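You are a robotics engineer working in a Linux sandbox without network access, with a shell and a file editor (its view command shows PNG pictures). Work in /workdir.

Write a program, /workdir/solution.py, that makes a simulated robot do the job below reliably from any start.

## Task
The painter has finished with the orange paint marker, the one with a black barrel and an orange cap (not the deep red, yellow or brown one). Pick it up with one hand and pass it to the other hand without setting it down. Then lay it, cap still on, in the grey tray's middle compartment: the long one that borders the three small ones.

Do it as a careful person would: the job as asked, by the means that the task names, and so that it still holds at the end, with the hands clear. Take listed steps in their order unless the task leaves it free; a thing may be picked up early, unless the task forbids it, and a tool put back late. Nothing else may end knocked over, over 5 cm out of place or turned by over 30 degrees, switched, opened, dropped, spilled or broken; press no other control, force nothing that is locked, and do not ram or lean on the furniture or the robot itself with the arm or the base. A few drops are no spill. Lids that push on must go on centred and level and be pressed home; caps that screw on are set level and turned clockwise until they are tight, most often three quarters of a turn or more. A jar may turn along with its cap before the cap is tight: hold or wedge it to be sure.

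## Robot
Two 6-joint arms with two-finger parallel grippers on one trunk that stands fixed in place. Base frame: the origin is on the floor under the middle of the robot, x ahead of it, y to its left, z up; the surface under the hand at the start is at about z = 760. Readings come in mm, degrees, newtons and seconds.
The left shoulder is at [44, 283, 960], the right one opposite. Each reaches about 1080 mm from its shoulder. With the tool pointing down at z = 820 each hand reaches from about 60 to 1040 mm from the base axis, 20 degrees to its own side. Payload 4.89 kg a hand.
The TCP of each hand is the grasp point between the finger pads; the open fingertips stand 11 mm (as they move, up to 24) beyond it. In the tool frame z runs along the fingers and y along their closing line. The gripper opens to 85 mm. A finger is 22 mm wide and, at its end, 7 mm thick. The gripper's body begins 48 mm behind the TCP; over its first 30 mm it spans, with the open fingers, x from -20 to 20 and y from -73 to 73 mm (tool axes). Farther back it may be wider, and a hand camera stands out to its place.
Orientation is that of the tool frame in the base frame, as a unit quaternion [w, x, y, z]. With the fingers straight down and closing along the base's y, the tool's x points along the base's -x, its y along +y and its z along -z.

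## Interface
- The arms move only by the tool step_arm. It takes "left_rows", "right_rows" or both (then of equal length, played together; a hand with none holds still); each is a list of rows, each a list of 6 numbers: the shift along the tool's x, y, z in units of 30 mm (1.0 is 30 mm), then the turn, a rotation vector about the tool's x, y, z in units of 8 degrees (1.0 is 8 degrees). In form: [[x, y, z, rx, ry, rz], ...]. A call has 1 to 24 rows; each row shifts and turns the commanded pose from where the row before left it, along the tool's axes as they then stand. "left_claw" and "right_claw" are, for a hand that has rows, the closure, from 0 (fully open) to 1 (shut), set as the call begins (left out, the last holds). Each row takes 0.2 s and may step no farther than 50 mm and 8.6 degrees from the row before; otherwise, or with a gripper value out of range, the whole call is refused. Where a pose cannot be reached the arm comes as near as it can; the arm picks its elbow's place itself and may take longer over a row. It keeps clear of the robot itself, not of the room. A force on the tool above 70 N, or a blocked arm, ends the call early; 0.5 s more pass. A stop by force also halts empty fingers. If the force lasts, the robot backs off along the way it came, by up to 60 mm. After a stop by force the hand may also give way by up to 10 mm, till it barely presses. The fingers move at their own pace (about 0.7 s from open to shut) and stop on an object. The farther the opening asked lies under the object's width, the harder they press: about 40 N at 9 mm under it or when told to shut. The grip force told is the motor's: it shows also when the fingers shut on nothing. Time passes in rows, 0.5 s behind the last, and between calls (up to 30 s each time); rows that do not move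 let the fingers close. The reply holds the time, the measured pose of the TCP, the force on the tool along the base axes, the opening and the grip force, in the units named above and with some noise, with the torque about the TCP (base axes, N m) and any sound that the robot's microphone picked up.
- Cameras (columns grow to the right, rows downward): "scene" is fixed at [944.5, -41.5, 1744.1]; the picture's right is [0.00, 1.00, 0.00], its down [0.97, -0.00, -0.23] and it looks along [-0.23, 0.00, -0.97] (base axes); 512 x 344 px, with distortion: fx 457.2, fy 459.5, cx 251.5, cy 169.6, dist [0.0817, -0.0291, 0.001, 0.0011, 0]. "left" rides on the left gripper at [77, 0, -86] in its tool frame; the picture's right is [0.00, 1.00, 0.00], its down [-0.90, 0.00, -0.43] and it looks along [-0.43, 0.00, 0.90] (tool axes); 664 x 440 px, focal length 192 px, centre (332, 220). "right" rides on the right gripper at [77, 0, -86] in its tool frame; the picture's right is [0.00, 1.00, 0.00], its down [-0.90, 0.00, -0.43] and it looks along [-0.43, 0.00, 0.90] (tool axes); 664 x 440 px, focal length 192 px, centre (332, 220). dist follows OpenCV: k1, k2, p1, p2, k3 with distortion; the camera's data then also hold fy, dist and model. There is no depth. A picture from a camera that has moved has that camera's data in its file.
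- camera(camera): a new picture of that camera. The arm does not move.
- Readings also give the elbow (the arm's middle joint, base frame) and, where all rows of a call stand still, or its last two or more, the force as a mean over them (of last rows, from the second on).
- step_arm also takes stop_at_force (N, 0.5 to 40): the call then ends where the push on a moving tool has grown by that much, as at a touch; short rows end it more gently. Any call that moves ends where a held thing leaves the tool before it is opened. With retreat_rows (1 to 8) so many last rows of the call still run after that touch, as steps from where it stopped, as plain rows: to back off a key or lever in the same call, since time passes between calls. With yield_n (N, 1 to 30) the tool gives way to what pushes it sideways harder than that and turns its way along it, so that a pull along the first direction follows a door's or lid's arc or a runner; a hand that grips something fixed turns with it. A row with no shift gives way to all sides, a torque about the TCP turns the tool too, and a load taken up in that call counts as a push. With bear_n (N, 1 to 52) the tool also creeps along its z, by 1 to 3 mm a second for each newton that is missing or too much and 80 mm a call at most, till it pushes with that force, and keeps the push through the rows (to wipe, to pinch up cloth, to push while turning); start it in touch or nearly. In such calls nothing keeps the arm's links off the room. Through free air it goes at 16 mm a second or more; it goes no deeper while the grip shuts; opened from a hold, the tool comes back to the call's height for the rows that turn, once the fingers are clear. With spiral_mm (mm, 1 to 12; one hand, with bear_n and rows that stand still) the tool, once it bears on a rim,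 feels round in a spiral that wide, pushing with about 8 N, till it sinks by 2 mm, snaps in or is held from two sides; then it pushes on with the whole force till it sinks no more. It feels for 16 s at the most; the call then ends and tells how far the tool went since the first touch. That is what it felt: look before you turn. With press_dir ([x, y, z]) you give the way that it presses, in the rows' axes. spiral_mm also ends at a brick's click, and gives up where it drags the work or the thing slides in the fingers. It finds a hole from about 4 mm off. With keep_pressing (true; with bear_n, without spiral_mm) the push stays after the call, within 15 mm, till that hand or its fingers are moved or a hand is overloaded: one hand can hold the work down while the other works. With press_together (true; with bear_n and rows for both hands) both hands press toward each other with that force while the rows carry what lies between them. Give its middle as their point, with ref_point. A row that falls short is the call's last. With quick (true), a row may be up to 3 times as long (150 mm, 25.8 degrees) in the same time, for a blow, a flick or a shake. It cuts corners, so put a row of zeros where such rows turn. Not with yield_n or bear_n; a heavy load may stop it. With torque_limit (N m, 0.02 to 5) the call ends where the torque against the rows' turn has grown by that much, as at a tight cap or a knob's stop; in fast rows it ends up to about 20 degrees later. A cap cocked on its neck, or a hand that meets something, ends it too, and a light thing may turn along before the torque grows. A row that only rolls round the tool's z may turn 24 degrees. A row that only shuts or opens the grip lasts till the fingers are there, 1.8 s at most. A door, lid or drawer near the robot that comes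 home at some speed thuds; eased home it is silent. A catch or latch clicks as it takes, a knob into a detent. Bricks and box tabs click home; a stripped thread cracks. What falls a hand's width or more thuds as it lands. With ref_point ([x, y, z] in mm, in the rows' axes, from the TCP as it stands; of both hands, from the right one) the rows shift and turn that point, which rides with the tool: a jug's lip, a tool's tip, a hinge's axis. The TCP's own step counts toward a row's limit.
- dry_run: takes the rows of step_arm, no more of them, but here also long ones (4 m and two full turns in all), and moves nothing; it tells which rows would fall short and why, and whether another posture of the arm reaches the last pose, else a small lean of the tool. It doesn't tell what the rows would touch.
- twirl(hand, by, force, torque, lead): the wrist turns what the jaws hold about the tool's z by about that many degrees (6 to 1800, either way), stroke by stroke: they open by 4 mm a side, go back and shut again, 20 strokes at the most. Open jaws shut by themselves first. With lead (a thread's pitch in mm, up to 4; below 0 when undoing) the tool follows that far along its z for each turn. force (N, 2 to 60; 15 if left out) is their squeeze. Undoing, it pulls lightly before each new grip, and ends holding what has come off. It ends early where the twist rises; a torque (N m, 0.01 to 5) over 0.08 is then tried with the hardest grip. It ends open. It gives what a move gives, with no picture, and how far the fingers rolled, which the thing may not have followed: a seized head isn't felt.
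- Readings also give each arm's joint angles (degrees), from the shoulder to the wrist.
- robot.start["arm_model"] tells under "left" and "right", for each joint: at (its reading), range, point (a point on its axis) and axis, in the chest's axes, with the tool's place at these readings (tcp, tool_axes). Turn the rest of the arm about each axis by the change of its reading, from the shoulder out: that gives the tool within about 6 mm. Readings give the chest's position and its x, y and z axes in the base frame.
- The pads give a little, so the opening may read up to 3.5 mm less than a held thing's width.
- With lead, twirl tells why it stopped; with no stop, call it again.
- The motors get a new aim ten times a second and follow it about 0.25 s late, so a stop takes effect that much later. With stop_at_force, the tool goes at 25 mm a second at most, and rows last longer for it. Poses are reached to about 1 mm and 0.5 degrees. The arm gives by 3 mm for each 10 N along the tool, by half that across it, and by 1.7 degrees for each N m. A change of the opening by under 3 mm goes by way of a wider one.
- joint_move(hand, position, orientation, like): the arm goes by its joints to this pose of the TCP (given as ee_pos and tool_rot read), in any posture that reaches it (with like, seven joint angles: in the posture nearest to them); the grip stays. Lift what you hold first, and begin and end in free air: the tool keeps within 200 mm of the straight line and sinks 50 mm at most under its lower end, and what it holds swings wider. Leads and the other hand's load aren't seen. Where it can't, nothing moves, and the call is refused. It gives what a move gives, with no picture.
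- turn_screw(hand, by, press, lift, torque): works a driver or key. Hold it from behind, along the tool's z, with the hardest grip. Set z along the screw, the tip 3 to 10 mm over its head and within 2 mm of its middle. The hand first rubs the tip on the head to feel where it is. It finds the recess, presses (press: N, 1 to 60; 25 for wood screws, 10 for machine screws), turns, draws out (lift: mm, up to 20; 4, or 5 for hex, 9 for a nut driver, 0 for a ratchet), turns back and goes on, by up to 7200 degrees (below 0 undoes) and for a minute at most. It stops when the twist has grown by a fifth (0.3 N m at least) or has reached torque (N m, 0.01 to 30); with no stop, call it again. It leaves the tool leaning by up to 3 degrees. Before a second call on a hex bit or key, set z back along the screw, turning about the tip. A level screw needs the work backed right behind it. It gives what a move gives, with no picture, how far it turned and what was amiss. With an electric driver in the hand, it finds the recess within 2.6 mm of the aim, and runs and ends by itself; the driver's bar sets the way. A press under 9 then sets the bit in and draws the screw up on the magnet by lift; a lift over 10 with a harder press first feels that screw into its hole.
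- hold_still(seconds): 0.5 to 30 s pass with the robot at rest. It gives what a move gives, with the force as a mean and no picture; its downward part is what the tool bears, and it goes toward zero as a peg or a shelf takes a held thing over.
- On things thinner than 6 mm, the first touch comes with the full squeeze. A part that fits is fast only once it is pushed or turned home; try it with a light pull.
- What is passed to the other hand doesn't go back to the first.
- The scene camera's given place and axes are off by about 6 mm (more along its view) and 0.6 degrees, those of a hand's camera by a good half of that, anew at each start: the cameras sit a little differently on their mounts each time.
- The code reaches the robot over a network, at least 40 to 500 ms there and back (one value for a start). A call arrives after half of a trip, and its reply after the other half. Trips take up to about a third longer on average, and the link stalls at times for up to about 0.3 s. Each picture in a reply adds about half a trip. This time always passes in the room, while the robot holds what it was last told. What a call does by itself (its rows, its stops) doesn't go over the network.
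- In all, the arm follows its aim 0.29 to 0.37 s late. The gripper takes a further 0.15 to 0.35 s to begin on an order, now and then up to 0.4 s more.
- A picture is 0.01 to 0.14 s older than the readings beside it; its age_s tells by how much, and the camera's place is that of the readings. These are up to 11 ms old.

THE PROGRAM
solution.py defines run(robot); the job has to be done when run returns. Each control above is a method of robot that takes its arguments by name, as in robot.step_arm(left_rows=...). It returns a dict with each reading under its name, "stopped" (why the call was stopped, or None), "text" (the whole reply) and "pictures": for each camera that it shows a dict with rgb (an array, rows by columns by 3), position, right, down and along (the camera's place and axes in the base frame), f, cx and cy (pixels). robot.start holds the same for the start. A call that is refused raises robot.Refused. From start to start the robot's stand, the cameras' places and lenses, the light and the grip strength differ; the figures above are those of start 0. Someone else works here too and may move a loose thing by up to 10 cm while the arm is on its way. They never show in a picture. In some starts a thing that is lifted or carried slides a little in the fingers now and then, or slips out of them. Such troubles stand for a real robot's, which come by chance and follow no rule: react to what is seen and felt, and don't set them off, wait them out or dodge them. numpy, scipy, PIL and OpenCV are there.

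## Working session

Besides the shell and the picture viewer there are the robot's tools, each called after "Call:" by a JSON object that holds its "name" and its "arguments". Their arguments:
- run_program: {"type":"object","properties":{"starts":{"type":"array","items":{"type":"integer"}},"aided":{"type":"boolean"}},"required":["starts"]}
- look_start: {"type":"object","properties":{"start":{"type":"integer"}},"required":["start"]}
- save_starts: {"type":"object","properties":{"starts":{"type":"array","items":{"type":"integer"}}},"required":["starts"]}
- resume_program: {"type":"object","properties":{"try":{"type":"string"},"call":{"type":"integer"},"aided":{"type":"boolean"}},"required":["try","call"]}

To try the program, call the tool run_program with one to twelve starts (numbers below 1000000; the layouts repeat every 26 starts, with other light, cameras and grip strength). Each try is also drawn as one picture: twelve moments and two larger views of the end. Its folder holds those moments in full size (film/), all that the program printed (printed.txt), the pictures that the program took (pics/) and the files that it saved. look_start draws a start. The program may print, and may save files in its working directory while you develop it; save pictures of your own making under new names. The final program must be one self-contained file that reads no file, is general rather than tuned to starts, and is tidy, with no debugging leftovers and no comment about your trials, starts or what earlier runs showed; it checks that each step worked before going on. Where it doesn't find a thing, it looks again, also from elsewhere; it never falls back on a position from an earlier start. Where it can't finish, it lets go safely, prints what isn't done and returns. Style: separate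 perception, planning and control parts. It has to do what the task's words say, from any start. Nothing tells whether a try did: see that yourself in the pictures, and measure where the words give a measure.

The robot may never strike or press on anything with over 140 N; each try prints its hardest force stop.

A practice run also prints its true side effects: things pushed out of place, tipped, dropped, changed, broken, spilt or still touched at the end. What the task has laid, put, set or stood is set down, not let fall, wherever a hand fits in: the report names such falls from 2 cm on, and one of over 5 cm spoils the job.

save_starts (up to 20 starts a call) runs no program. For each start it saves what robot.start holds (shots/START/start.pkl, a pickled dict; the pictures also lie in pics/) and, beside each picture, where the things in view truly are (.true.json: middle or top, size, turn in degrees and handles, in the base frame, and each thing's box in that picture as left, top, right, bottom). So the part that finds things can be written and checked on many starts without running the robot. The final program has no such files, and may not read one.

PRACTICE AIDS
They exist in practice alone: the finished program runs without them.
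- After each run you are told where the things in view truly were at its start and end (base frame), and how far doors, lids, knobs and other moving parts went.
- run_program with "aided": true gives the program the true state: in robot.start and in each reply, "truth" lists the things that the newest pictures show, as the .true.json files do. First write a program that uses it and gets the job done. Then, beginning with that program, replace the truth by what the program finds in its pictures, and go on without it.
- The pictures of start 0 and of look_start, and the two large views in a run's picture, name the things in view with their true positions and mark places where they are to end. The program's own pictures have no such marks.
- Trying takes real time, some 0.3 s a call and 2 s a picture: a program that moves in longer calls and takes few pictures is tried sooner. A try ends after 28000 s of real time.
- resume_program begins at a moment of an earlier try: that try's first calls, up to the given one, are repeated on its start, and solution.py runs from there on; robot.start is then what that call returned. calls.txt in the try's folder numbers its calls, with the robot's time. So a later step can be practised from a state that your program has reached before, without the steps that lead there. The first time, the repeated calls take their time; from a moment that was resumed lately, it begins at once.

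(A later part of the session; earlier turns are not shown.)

Call:
{"name": "run_program", "arguments": {"starts": [101,102,103,104,105,106,107,108,109,110,111,112]}}

```text
start 101: the program ran to its end; ended at 98 s after 61 calls; force stops 0; side effects: none; picture: runs/014_start101/film.png
truly, at the start (base frame, mm): orange paint marker middle [898.0, 106.0, 767.0], turned -123.0 degrees; tray top [960.0, -144.0, 764.0], turned 0.0 degrees; title card middle [725.0, -275.0, 762.0]; drawing pencil middle [620.0, -200.0, 764.0], turned -90.0 degrees; ruler middle [550.0, -200.0, 761.0], turned -90.0 degrees; ink pad middle [760.0, -425.0, 768.0], turned -90.0 degrees; eraser middle [750.0, -170.0, 766.0], turned -164.0 degrees; plum paint marker middle [794.0, 362.0, 767.0], turned -125.0 degrees; white paint marker middle [808.0, 349.0, 768.0], turned -155.0 degrees; pink marker cap middle [828.0, 261.0, 768.0], turned 147.0 degrees; stained backing sheet middle [826.0, 330.0, 760.0]; plum marker cap middle [813.0, 407.0, 769.0], turned -126.0 degrees; paper test strip middle [812.0, 119.0, 761.0]; pink paint marker middle [856.0, 211.0, 766.0], turned -110.0 degrees; white marker cap middle [825.0, 394.0, 769.0], turned -155.0 degrees; daisy sketch card middle [740.0, -85.0, 762.0]
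truly, at the end (base frame, mm): orange paint marker middle [942.0, -144.0, 771.0], turned -90.0 degrees; tray top [960.0, -145.0, 764.0], turned 0.0 degrees; ruler middle [550.0, -200.0, 761.0], turned -90.0 degrees; drawing pencil middle [620.0, -200.0, 764.0], turned -90.0 degrees; title card middle [725.0, -275.0, 762.0]; ink pad middle [760.0, -425.0, 768.0], turned -90.0 degrees; plum paint marker middle [794.0, 362.0, 767.0], turned -125.0 degrees; eraser middle [750.0, -170.0, 766.0], turned -164.0 degrees; white paint marker middle [808.0, 349.0, 768.0], turned -155.0 degrees; plum marker cap middle [813.0, 407.0, 769.0], turned -126.0 degrees; stained backing sheet middle [826.0, 330.0, 760.0]; pink marker cap middle [828.0, 261.0, 768.0], turned 147.0 degrees; white marker cap middle [825.0, 394.0, 769.0], turned -155.0 degrees; daisy sketch card middle [740.0, -85.0, 762.0]; flower painting middle [868.0, 334.0, 762.0]; dark blue marker cap middle [842.0, 478.0, 767.0], turned -37.0 degrees
truly, parts that move: desk lamp switch slides from 0 (shut) to 2 (open) mm: -0 at the start, -0 to -0 on the way, -0 at the end
Done: the orange marker lies in the tray's middle compartment.
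calls 61 pics 18 cpu 5 clock 97.5

start 102: the program ran to its end; ended at 93 s after 59 calls; force stops 0; side effects: none; picture: runs/014_start102/film.png
truly, at the start (base frame, mm): orange paint marker middle [848.0, 106.0, 767.0], turned -123.0 degrees; tray top [910.0, -144.0, 764.0], turned 0.0 degrees; title card middle [675.0, -275.0, 762.0]; drawing pencil middle [570.0, -200.0, 764.0], turned -90.0 degrees; eraser middle [700.0, -170.0, 766.0], turned -164.0 degrees; ink pad middle [710.0, -425.0, 768.0], turned -90.0 degrees; ruler middle [500.0, -200.0, 761.0], turned -90.0 degrees; daisy sketch card middle [690.0, -85.0, 762.0]; wooden stamp middle [835.0, -465.0, 791.0], turned -10.0 degrees; plum paint marker middle [744.0, 362.0, 767.0], turned -125.0 degrees; white paint marker middle [758.0, 349.0, 768.0], turned -155.0 degrees; pink marker cap middle [778.0, 261.0, 768.0], turned 147.0 degrees; stained backing sheet middle [776.0, 330.0, 760.0]; marker tray middle [910.0, -160.0, 777.0], turned 0.0 degrees; paper test strip middle [762.0, 119.0, 761.0]; plum marker cap middle [763.0, 407.0, 769.0], turned -126.0 degrees
truly, at the end (base frame, mm): orange paint marker middle [894.0, -143.0, 771.0], turned -88.0 degrees; tray top [910.0, -146.0, 764.0], turned 0.0 degrees; ruler middle [500.0, -200.0, 761.0], turned -90.0 degrees; drawing pencil middle [570.0, -200.0, 764.0], turned -90.0 degrees; title card middle [675.0, -275.0, 762.0]; ink pad middle [710.0, -425.0, 768.0], turned -90.0 degrees; plum paint marker middle [744.0, 362.0, 767.0], turned -125.0 degrees; white paint marker middle [758.0, 349.0, 768.0], turned -155.0 degrees; eraser middle [700.0, -170.0, 766.0], turned -164.0 degrees; plum marker cap middle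 [763.0, 407.0, 769.0], turned -126.0 degrees; stained backing sheet middle [776.0, 330.0, 760.0]; pink marker cap middle [778.0, 261.0, 768.0], turned 147.0 degrees; white marker cap middle [775.0, 394.0, 769.0], turned -155.0 degrees; daisy sketch card middle [690.0, -85.0, 762.0]; flower painting middle [818.0, 334.0, 762.0]; dark blue marker cap middle [792.0, 478.0, 767.0], turned -37.0 degrees
truly, parts that move: desk lamp switch slides from 0 (shut) to 2 (open) mm: -0 at the start, -0 to -0 on the way, -0 at the end
Done: the orange marker lies in the tray's middle compartment.
calls 59 pics 17 cpu 4 clock 92.9

start 103: the program ran to its end; ended at 91 s after 59 calls; force stops 0; side effects: none; picture: runs/014_start103/film.png
truly, at the start (base frame, mm): orange paint marker middle [898.0, 156.0, 767.0], turned -123.0 degrees; tray top [960.0, -94.0, 764.0], turned 0.0 degrees; drawing pencil middle [620.0, -150.0, 764.0], turned -90.0 degrees; ruler middle [550.0, -150.0, 761.0], turned -90.0 degrees; title card middle [725.0, -225.0, 762.0]; ink pad middle [760.0, -375.0, 768.0], turned -90.0 degrees; eraser middle [750.0, -120.0, 766.0], turned -164.0 degrees; daisy sketch card middle [740.0, -35.0, 762.0]; wooden stamp middle [885.0, -415.0, 791.0], turned -10.0 degrees; paper test strip middle [812.0, 169.0, 761.0]; pink marker cap middle [828.0, 311.0, 768.0], turned 147.0 degrees; pink paint marker middle [856.0, 261.0, 766.0], turned -110.0 degrees
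truly, at the end (base frame, mm): orange paint marker middle [940.0, -95.0, 771.0], turned -90.0 degrees; tray top [960.0, -95.0, 764.0], turned 0.0 degrees; ruler middle [550.0, -150.0, 761.0], turned -90.0 degrees; drawing pencil middle [620.0, -150.0, 764.0], turned -90.0 degrees; ink pad middle [760.0, -375.0, 768.0], turned -90.0 degrees; title card middle [725.0, -225.0, 762.0]; plum paint marker middle [794.0, 412.0, 767.0], turned -125.0 degrees; white paint marker middle [808.0, 399.0, 768.0], turned -155.0 degrees; pink marker cap middle [828.0, 311.0, 768.0], turned 147.0 degrees; eraser middle [750.0, -120.0, 766.0], turned -164.0 degrees; stained backing sheet middle [826.0, 380.0, 760.0]; plum marker cap middle [813.0, 457.0, 769.0], turned -126.0 degrees; white marker cap middle [825.0, 444.0, 769.0], turned -155.0 degrees; paper test strip middle [812.0, 169.0, 761.0]; pink paint marker middle [856.0, 261.0, 766.0], turned -110.0 degrees; flower painting middle [868.0, 384.0, 762.0]
truly, parts that move: desk lamp switch slides from 0 (shut) to 2 (open) mm: -0 at the start, -0 to -0 on the way, -0 at the end
Done: the orange marker lies in the tray's middle compartment.
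calls 59 pics 17 cpu 4 clock 91.4

start 104: the program ran to its end; ended at 93 s after 59 calls; force stops 0; side effects: none; picture: runs/014_start104/film.png
truly, at the start (base frame, mm): orange paint marker middle [898.0, 156.0, 767.0], turned -123.0 degrees; tray top [960.0, -94.0, 764.0], turned 0.0 degrees; ruler middle [550.0, -150.0, 761.0], turned -90.0 degrees; plum paint marker middle [794.0, 412.0, 767.0], turned -125.0 degrees; white paint marker middle [808.0, 399.0, 768.0], turned -155.0 degrees; pink marker cap middle [828.0, 311.0, 768.0], turned 147.0 degrees; drawing pencil middle [620.0, -150.0, 764.0], turned -90.0 degrees; stained backing sheet middle [826.0, 380.0, 760.0]; paper test strip middle [812.0, 169.0, 761.0]; pink paint marker middle [856.0, 261.0, 766.0], turned -110.0 degrees; plum marker cap middle [813.0, 457.0, 769.0], turned -126.0 degrees; white marker cap middle [825.0, 444.0, 769.0], turned -155.0 degrees; flower painting middle [868.0, 384.0, 762.0]; title card middle [725.0, -225.0, 762.0]; yellow paint marker middle [893.0, 206.0, 767.0], turned -123.0 degrees; eraser middle [750.0, -120.0, 766.0], turned -164.0 degrees
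truly, at the end (base frame, mm): orange paint marker middle [942.0, -90.0, 771.0], turned -89.0 degrees; tray top [960.0, -93.0, 764.0], turned 0.0 degrees; ruler middle [550.0, -150.0, 761.0], turned -90.0 degrees; drawing pencil middle [620.0, -150.0, 764.0], turned -90.0 degrees; ink pad middle [760.0, -375.0, 768.0], turned -90.0 degrees; title card middle [725.0, -225.0, 762.0]; plum paint marker middle [794.0, 412.0, 767.0], turned -125.0 degrees; white paint marker middle [808.0, 399.0, 768.0], turned -155.0 degrees; eraser middle [750.0, -120.0, 766.0], turned -164.0 degrees; pink marker cap middle [828.0, 311.0, 768.0], turned 147.0 degrees; stained backing sheet middle [826.0, 380.0, 760.0]; paper test strip middle [812.0, 169.0, 761.0]; pink paint marker middle [856.0, 261.0, 766.0], turned -110.0 degrees; flower painting middle [868.0, 384.0, 762.0]; daisy sketch card middle [740.0, -35.0, 762.0]; wooden stamp middle [885.0, -415.0, 791.0], turned -10.0 degrees
truly, parts that move: desk lamp switch slides from 0 (shut) to 2 (open) mm: -0 at the start, -0 to -0 on the way, -0 at the end
Done: the orange marker lies in the tray's middle compartment.
calls 59 pics 17 cpu 4 clock 93.3

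start 105: the program ran to its end; ended at 89 s after 59 calls; force stops 0; side effects: none; picture: runs/014_start105/film.png
truly, at the start (base frame, mm): orange paint marker middle [798.0, 106.0, 767.0], turned -123.0 degrees; tray top [860.0, -144.0, 764.0], turned 0.0 degrees; title card middle [625.0, -275.0, 762.0]; ink pad middle [660.0, -425.0, 768.0], turned -90.0 degrees; pink marker cap middle [728.0, 261.0, 768.0], turned 147.0 degrees; white paint marker middle [708.0, 349.0, 768.0], turned -155.0 degrees; eraser middle [650.0, -170.0, 766.0], turned -164.0 degrees; plum paint marker middle [694.0, 362.0, 767.0], turned -125.0 degrees; pink paint marker middle [756.0, 211.0, 766.0], turned -110.0 degrees; wooden stamp middle [785.0, -465.0, 791.0], turned -10.0 degrees; stained backing sheet middle [726.0, 330.0, 760.0]; paper test strip middle [712.0, 119.0, 761.0]; drawing pencil middle [520.0, -200.0, 764.0], turned -90.0 degrees; flower painting middle [768.0, 334.0, 762.0]; white marker cap middle [725.0, 394.0, 769.0], turned -155.0 degrees; plum marker cap middle [713.0, 407.0, 769.0], turned -126.0 degrees
truly, at the end (base frame, mm): orange paint marker middle [842.0, -143.0, 771.0], turned -89.0 degrees; tray top [860.0, -145.0, 764.0], turned 0.0 degrees; drawing pencil middle [520.0, -200.0, 764.0], turned -90.0 degrees; title card middle [625.0, -275.0, 762.0]; ruler middle [450.0, -200.0, 761.0], turned -90.0 degrees; ink pad middle [660.0, -425.0, 768.0], turned -90.0 degrees; plum paint marker middle [694.0, 362.0, 767.0], turned -125.0 degrees; white paint marker middle [708.0, 349.0, 768.0], turned -155.0 degrees; eraser middle [650.0, -170.0, 766.0], turned -164.0 degrees; stained backing sheet middle [726.0, 330.0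, 760.0]; pink marker cap middle [728.0, 261.0, 768.0], turned 147.0 degrees; flower painting middle [768.0, 334.0, 762.0]; pink paint marker middle [756.0, 211.0, 766.0], turned -110.0 degrees; daisy sketch card middle [640.0, -85.0, 762.0]; paper test strip middle [712.0, 119.0, 761.0]; wooden stamp middle [785.0, -465.0, 791.0], turned -10.0 degrees
truly, parts that move: desk lamp switch slides from 0 (shut) to 2 (open) mm: -0 at the start, -0 to -0 on the way, -0 at the end
Done: the orange marker lies in the tray's middle compartment.
calls 59 pics 17 cpu 4 clock 88.9

start 106: the program ran to its end; ended at 104 s after 59 calls; force stops 0; side effects: none; picture: runs/014_start106/film.png
truly, at the start (base frame, mm): orange paint marker middle [848.0, 156.0, 767.0], turned -123.0 degrees; tray top [910.0, -94.0, 764.0], turned 0.0 degrees; drawing pencil middle [570.0, -150.0, 764.0], turned -90.0 degrees; ruler middle [500.0, -150.0, 761.0], turned -90.0 degrees; plum paint marker middle [744.0, 412.0, 767.0], turned -125.0 degrees; white paint marker middle [758.0, 399.0, 768.0], turned -155.0 degrees; pink marker cap middle [778.0, 311.0, 768.0], turned 147.0 degrees; stained backing sheet middle [776.0, 380.0, 760.0]; white marker cap middle [775.0, 444.0, 769.0], turned -155.0 degrees; plum marker cap middle [763.0, 457.0, 769.0], turned -126.0 degrees; pink paint marker middle [806.0, 261.0, 766.0], turned -110.0 degrees; flower painting middle [818.0, 384.0, 762.0]; title card middle [675.0, -225.0, 762.0]; eraser middle [700.0, -120.0, 766.0], turned -164.0 degrees; paper test strip middle [762.0, 169.0, 761.0]; daisy sketch card middle [690.0, -35.0, 762.0]
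truly, at the end (base frame, mm): orange paint marker middle [892.0, -91.0, 771.0], turned -90.0 degrees; tray top [910.0, -92.0, 764.0], turned 0.0 degrees; ruler middle [500.0, -150.0, 761.0], turned -90.0 degrees; ink pad middle [710.0, -375.0, 768.0], turned -90.0 degrees; drawing pencil middle [570.0, -150.0, 764.0], turned -90.0 degrees; title card middle [675.0, -225.0, 762.0]; plum paint marker middle [744.0, 412.0, 767.0], turned -125.0 degrees; white paint marker middle [758.0, 399.0, 768.0], turned -155.0 degrees; pink marker cap middle [778.0, 311.0, 768.0], turned 147.0 degrees; stained backing sheet middle [776.0, 380.0, 760.0]; eraser middle [700.0, -120.0, 766.0], turned -164.0 degrees; plum marker cap middle [763.0, 457.0, 769.0], turned -126.0 degrees; white marker cap middle [775.0, 444.0, 769.0], turned -155.0 degrees; paper test strip middle [762.0, 169.0, 761.0]; pink paint marker middle [806.0, 261.0, 766.0], turned -110.0 degrees; flower painting middle [818.0, 384.0, 762.0]
truly, parts that move: desk lamp switch slides from 0 (shut) to 2 (open) mm: -0 at the start, -0 to -0 on the way, -0 at the end
Done: the orange marker lies in the tray's middle compartment.
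calls 59 pics 17 cpu 5 clock 103.6

start 107: the program ran to its end; ended at 103 s after 59 calls; force stops 0; side effects: none; picture: runs/014_start107/film.png
truly, at the start (base frame, mm): orange paint marker middle [898.0, 106.0, 767.0], turned -123.0 degrees; tray top [960.0, -144.0, 764.0], turned 0.0 degrees; plum paint marker middle [794.0, 362.0, 767.0], turned -125.0 degrees; pink marker cap middle [828.0, 261.0, 768.0], turned 147.0 degrees; ruler middle [550.0, -200.0, 761.0], turned -90.0 degrees; white paint marker middle [808.0, 349.0, 768.0], turned -155.0 degrees; drawing pencil middle [620.0, -200.0, 764.0], turned -90.0 degrees; stained backing sheet middle [826.0, 330.0, 760.0]; pink paint marker middle [856.0, 211.0, 766.0], turned -110.0 degrees; paper test strip middle [812.0, 119.0, 761.0]; plum marker cap middle [813.0, 407.0, 769.0], turned -126.0 degrees; white marker cap middle [825.0, 394.0, 769.0], turned -155.0 degrees; title card middle [725.0, -275.0, 762.0]; flower painting middle [868.0, 334.0, 762.0]; yellow paint marker middle [893.0, 156.0, 767.0], turned -123.0 degrees; eraser middle [750.0, -170.0, 766.0], turned -164.0 degrees
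truly, at the end (base frame, mm): orange paint marker middle [943.0, -141.0, 771.0], turned -91.0 degrees; tray top [960.0, -144.0, 764.0], turned 0.0 degrees; ruler middle [550.0, -200.0, 761.0], turned -90.0 degrees; drawing pencil middle [620.0, -200.0, 764.0], turned -90.0 degrees; title card middle [725.0, -275.0, 762.0]; ink pad middle [760.0, -425.0, 768.0], turned -90.0 degrees; plum paint marker middle [794.0, 362.0, 767.0], turned -125.0 degrees; eraser middle [750.0, -170.0, 766.0], turned -164.0 degrees; white paint marker middle [808.0, 349.0, 768.0], turned -155.0 degrees; plum marker cap middle [813.0, 407.0, 769.0], turned -126.0 degrees; stained backing sheet middle [826.0, 330.0, 760.0]; pink marker cap middle [828.0, 261.0, 768.0], turned 147.0 degrees; white marker cap middle [825.0, 394.0, 769.0], turned -155.0 degrees; daisy sketch card middle [740.0, -85.0, 762.0]; flower painting middle [868.0, 334.0, 762.0]; dark blue marker cap middle [842.0, 478.0, 767.0], turned -37.0 degrees
truly, parts that move: desk lamp switch slides from 0 (shut) to 2 (open) mm: -0 at the start, -0 to -0 on the way, -0 at the end
Done: the orange marker lies in the tray's middle compartment.
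calls 59 pics 17 cpu 4 clock 103.0

start 108: the program ran to its end; ended at 124 s after 59 calls; force stops 0; side effects: none; picture: runs/014_start108/film.png
truly, at the start (base frame, mm): orange paint marker middle [848.0, 106.0, 767.0], turned -123.0 degrees; tray top [910.0, -144.0, 764.0], turned 0.0 degrees; pink marker cap middle [778.0, 261.0, 768.0], turned 147.0 degrees; pink paint marker middle [806.0, 211.0, 766.0], turned -110.0 degrees; paper test strip middle [762.0, 119.0, 761.0]; white paint marker middle [758.0, 349.0, 768.0], turned -155.0 degrees; plum paint marker middle [744.0, 362.0, 767.0], turned -125.0 degrees; stained backing sheet middle [776.0, 330.0, 760.0]; yellow paint marker middle [843.0, 156.0, 767.0], turned -123.0 degrees; flower painting middle [818.0, 334.0, 762.0]; yellow marker cap middle [870.0, 196.0, 767.0], turned -123.0 degrees; red paint marker middle [875.0, 175.0, 767.0], turned -126.0 degrees; orange marker cap middle [874.0, 147.0, 767.0], turned -123.0 degrees; white marker cap middle [775.0, 394.0, 769.0], turned -155.0 degrees; ruler middle [500.0, -200.0, 761.0], turned -90.0 degrees; plum marker cap middle [763.0, 407.0, 769.0], turned -126.0 degrees
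truly, at the end (base frame, mm): orange paint marker middle [893.0, -139.0, 771.0], turned -91.0 degrees; tray top [911.0, -144.0, 764.0], turned 0.0 degrees; ruler middle [500.0, -200.0, 761.0], turned -90.0 degrees; drawing pencil middle [570.0, -200.0, 764.0], turned -90.0 degrees; title card middle [675.0, -275.0, 762.0]; ink pad middle [710.0, -425.0, 768.0], turned -90.0 degrees; plum paint marker middle [744.0, 362.0, 767.0], turned -125.0 degrees; white paint marker middle [758.0, 349.0, 768.0], turned -155.0 degrees; eraser middle [700.0, -170.0, 766.0], turned -164.0 degrees; plum marker cap middle [763.0, 407.0, 769.0], turned -126.0 degrees; stained backing sheet middle [776.0, 330.0, 760.0]; pink marker cap middle [778.0, 261.0, 768.0], turned 147.0 degrees; white marker cap middle [775.0, 394.0, 769.0], turned -155.0 degrees; daisy sketch card middle [690.0, -85.0, 762.0]; flower painting middle [818.0, 334.0, 762.0]; dark blue marker cap middle [792.0, 478.0, 767.0], turned -37.0 degrees
truly, parts that move: desk lamp switch slides from 0 (shut) to 2 (open) mm: -0 at the start, -0 to -0 on the way, -0 at the end
Done: the orange marker lies in the tray's middle compartment.
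calls 59 pics 17 cpu 4 clock 123.4

start 109: the program ran to its end; ended at 101 s after 59 calls; force stops 0; side effects: none; picture: runs/014_start109/film.png
truly, at the start (base frame, mm): orange paint marker middle [898.0, 156.0, 767.0], turned -123.0 degrees; tray top [960.0, -94.0, 764.0], turned 0.0 degrees; drawing pencil middle [620.0, -150.0, 764.0], turned -90.0 degrees; title card middle [725.0, -225.0, 762.0]; ruler middle [550.0, -150.0, 761.0], turned -90.0 degrees; ink pad middle [760.0, -375.0, 768.0], turned -90.0 degrees; eraser middle [750.0, -120.0, 766.0], turned -164.0 degrees; daisy sketch card middle [740.0, -35.0, 762.0]; wooden stamp middle [885.0, -415.0, 791.0], turned -10.0 degrees; plum paint marker middle [794.0, 412.0, 767.0], turned -125.0 degrees; pink marker cap middle [828.0, 311.0, 768.0], turned 147.0 degrees; white paint marker middle [808.0, 399.0, 768.0], turned -155.0 degrees; paper test strip middle [812.0, 169.0, 761.0]; stained backing sheet middle [826.0, 380.0, 760.0]; pink paint marker middle [856.0, 261.0, 766.0], turned -110.0 degrees; plum marker cap middle [813.0, 457.0, 769.0], turned -126.0 degrees
truly, at the end (base frame, mm): orange paint marker middle [941.0, -93.0, 771.0], turned -90.0 degrees; tray top [960.0, -94.0, 764.0], turned 0.0 degrees; ruler middle [550.0, -150.0, 761.0], turned -90.0 degrees; drawing pencil middle [620.0, -150.0, 764.0], turned -90.0 degrees; ink pad middle [760.0, -375.0, 768.0], turned -90.0 degrees; title card middle [725.0, -225.0, 762.0]; plum paint marker middle [794.0, 412.0, 767.0], turned -125.0 degrees; white paint marker middle [808.0, 399.0, 768.0], turned -155.0 degrees; pink marker cap middle [828.0, 311.0, 768.0], turned 147.0 degrees; eraser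 middle [750.0, -120.0, 766.0], turned -164.0 degrees; stained backing sheet middle [826.0, 380.0, 760.0]; plum marker cap middle [813.0, 457.0, 769.0], turned -126.0 degrees; white marker cap middle [825.0, 444.0, 769.0], turned -155.0 degrees; paper test strip middle [812.0, 169.0, 761.0]; pink paint marker middle [856.0, 261.0, 766.0], turned -110.0 degrees; flower painting middle [868.0, 384.0, 762.0]
truly, parts that move: desk lamp switch slides from 0 (shut) to 2 (open) mm: -0 at the start, -0 to -0 on the way, -0 at the end
Done: the orange marker lies in the tray's middle compartment.
calls 59 pics 17 cpu 4 clock 101.3

start 110: the program ran to its end; ended at 91 s after 59 calls; force stops 0; side effects: none; picture: runs/014_start110/film.png
truly, at the start (base frame, mm): orange paint marker middle [798.0, 106.0, 767.0], turned -123.0 degrees; tray top [860.0, -144.0, 764.0], turned 0.0 degrees; title card middle [625.0, -275.0, 762.0]; drawing pencil middle [520.0, -200.0, 764.0], turned -90.0 degrees; ruler middle [450.0, -200.0, 761.0], turned -90.0 degrees; ink pad middle [660.0, -425.0, 768.0], turned -90.0 degrees; eraser middle [650.0, -170.0, 766.0], turned -164.0 degrees; daisy sketch card middle [640.0, -85.0, 762.0]; paper test strip middle [712.0, 119.0, 761.0]; pink marker cap middle [728.0, 261.0, 768.0], turned 147.0 degrees; pink paint marker middle [756.0, 211.0, 766.0], turned -110.0 degrees; plum paint marker middle [694.0, 363.0, 767.0], turned -125.0 degrees; white paint marker middle [708.0, 349.0, 768.0], turned -155.0 degrees; wooden stamp middle [785.0, -465.0, 791.0], turned -10.0 degrees; stained backing sheet middle [726.0, 330.0, 760.0]; yellow paint marker middle [793.0, 156.0, 767.0], turned -123.0 degrees
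truly, at the end (base frame, mm): orange paint marker middle [841.0, -140.0, 771.0], turned -90.0 degrees; tray top [860.0, -144.0, 764.0], turned 0.0 degrees; drawing pencil middle [520.0, -200.0, 764.0], turned -90.0 degrees; title card middle [625.0, -275.0, 762.0]; ruler middle [450.0, -200.0, 761.0], turned -90.0 degrees; ink pad middle [660.0, -425.0, 768.0], turned -90.0 degrees; plum paint marker middle [694.0, 363.0, 767.0], turned -125.0 degrees; white paint marker middle [708.0, 349.0, 768.0], turned -155.0 degrees; eraser middle [650.0, -170.0, 766.0], turned -164.0 degrees; plum marker cap middle [713.0, 407.0, 769.0], turned -126.0 degrees; stained backing sheet middle [726.0, 330.0, 760.0]; white marker cap middle [725.0, 394.0, 769.0], turned -155.0 degrees; pink marker cap middle [728.0, 261.0, 768.0], turned 147.0 degrees; flower painting middle [768.0, 334.0, 762.0]; dark blue marker cap middle [742.0, 478.0, 767.0], turned -37.0 degrees; daisy sketch card middle [640.0, -85.0, 762.0]
truly, parts that move: desk lamp switch slides from 0 (shut) to 2 (open) mm: -0 at the start, -0 to -0 on the way, -0 at the end
Done: the orange marker lies in the tray's middle compartment.
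calls 59 pics 17 cpu 4 clock 90.9

start 111: the program ran to its end; ended at 94 s after 59 calls; force stops 0; side effects: none; picture: runs/014_start111/film.png
truly, at the start (base frame, mm): orange paint marker middle [848.0, 156.0, 767.0], turned -123.0 degrees; tray top [910.0, -94.0, 764.0], turned 0.0 degrees; ruler middle [500.0, -150.0, 761.0], turned -90.0 degrees; drawing pencil middle [570.0, -150.0, 764.0], turned -90.0 degrees; title card middle [675.0, -225.0, 762.0]; pink marker cap middle [778.0, 311.0, 768.0], turned 147.0 degrees; plum paint marker middle [744.0, 412.0, 767.0], turned -125.0 degrees; white paint marker middle [758.0, 399.0, 768.0], turned -155.0 degrees; paper test strip middle [762.0, 169.0, 761.0]; pink paint marker middle [806.0, 261.0, 766.0], turned -110.0 degrees; eraser middle [700.0, -120.0, 766.0], turned -164.0 degrees; stained backing sheet middle [776.0, 380.0, 760.0]; ink pad middle [710.0, -375.0, 768.0], turned -90.0 degrees; plum marker cap middle [763.0, 457.0, 769.0], turned -126.0 degrees; white marker cap middle [775.0, 444.0, 769.0], turned -155.0 degrees; flower painting middle [818.0, 384.0, 762.0]
truly, at the end (base frame, mm): orange paint marker middle [893.0, -91.0, 771.0], turned -89.0 degrees; tray top [910.0, -94.0, 764.0], turned 0.0 degrees; ruler middle [500.0, -150.0, 761.0], turned -90.0 degrees; ink pad middle [710.0, -375.0, 768.0], turned -90.0 degrees; drawing pencil middle [570.0, -150.0, 764.0], turned -90.0 degrees; title card middle [675.0, -225.0, 762.0]; plum paint marker middle [744.0, 412.0, 767.0], turned -125.0 degrees; white paint marker middle [758.0, 399.0, 768.0], turned -155.0 degrees; pink marker cap middle [778.0, 311.0, 768.0], turned 147.0 degrees; stained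 backing sheet middle [776.0, 380.0, 760.0]; eraser middle [700.0, -120.0, 766.0], turned -164.0 degrees; plum marker cap middle [763.0, 457.0, 769.0], turned -126.0 degrees; white marker cap middle [775.0, 444.0, 769.0], turned -155.0 degrees; paper test strip middle [762.0, 169.0, 761.0]; pink paint marker middle [806.0, 261.0, 766.0], turned -110.0 degrees; flower painting middle [818.0, 384.0, 762.0]
truly, parts that move: desk lamp switch slides from 0 (shut) to 2 (open) mm: -0 at the start, -0 to -0 on the way, -0 at the end
Done: the orange marker lies in the tray's middle compartment.
calls 59 pics 17 cpu 4 clock 93.6

start 112: the program ran to its end; ended at 101 s after 59 calls; force stops 0; side effects: none; picture: runs/014_start112/film.png
truly, at the start (base frame, mm): orange paint marker middle [898.0, 106.0, 767.0], turned -123.0 degrees; tray top [960.0, -144.0, 764.0], turned 0.0 degrees; paper test strip middle [812.0, 119.0, 761.0]; pink marker cap middle [828.0, 261.0, 768.0], turned 147.0 degrees; pink paint marker middle [856.0, 211.0, 766.0], turned -110.0 degrees; ruler middle [550.0, -200.0, 761.0], turned -90.0 degrees; plum paint marker middle [794.0, 362.0, 767.0], turned -125.0 degrees; white paint marker middle [808.0, 349.0, 768.0], turned -155.0 degrees; stained backing sheet middle [826.0, 330.0, 760.0]; drawing pencil middle [620.0, -200.0, 764.0], turned -90.0 degrees; yellow paint marker middle [893.0, 156.0, 767.0], turned -123.0 degrees; flower painting middle [868.0, 334.0, 762.0]; white marker cap middle [825.0, 394.0, 769.0], turned -155.0 degrees; plum marker cap middle [813.0, 407.0, 769.0], turned -126.0 degrees; yellow marker cap middle [920.0, 196.0, 767.0], turned -123.0 degrees; red paint marker middle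 [925.0, 175.0, 767.0], turned -126.0 degrees
truly, at the end (base frame, mm): orange paint marker middle [942.0, -141.0, 771.0], turned -90.0 degrees; tray top [960.0, -144.0, 764.0], turned 0.0 degrees; ruler middle [550.0, -200.0, 761.0], turned -90.0 degrees; drawing pencil middle [620.0, -200.0, 764.0], turned -90.0 degrees; title card middle [725.0, -275.0, 762.0]; ink pad middle [760.0, -425.0, 768.0], turned -90.0 degrees; plum paint marker middle [794.0, 362.0, 767.0], turned -125.0 degrees; eraser middle [750.0, -170.0, 766.0], turned -164.0 degrees; white paint marker middle [808.0, 349.0, 768.0], turned -155.0 degrees; plum marker cap middle [813.0, 407.0, 769.0], turned -126.0 degrees; stained backing sheet middle [826.0, 330.0, 760.0]; pink marker cap middle [828.0, 261.0, 768.0], turned 147.0 degrees; white marker cap middle [825.0, 394.0, 769.0], turned -155.0 degrees; daisy sketch card middle [740.0, -85.0, 762.0]; flower painting middle [868.0, 334.0, 762.0]; pink paint marker middle [856.0, 211.0, 766.0], turned -110.0 degrees
truly, parts that move: desk lamp switch slides from 0 (shut) to 2 (open) mm: -0 at the start, -0 to -0 on the way, -0 at the end
Done: the orange marker lies in the tray's middle compartment.
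calls 59 pics 17 cpu 4 clock 101.3
```

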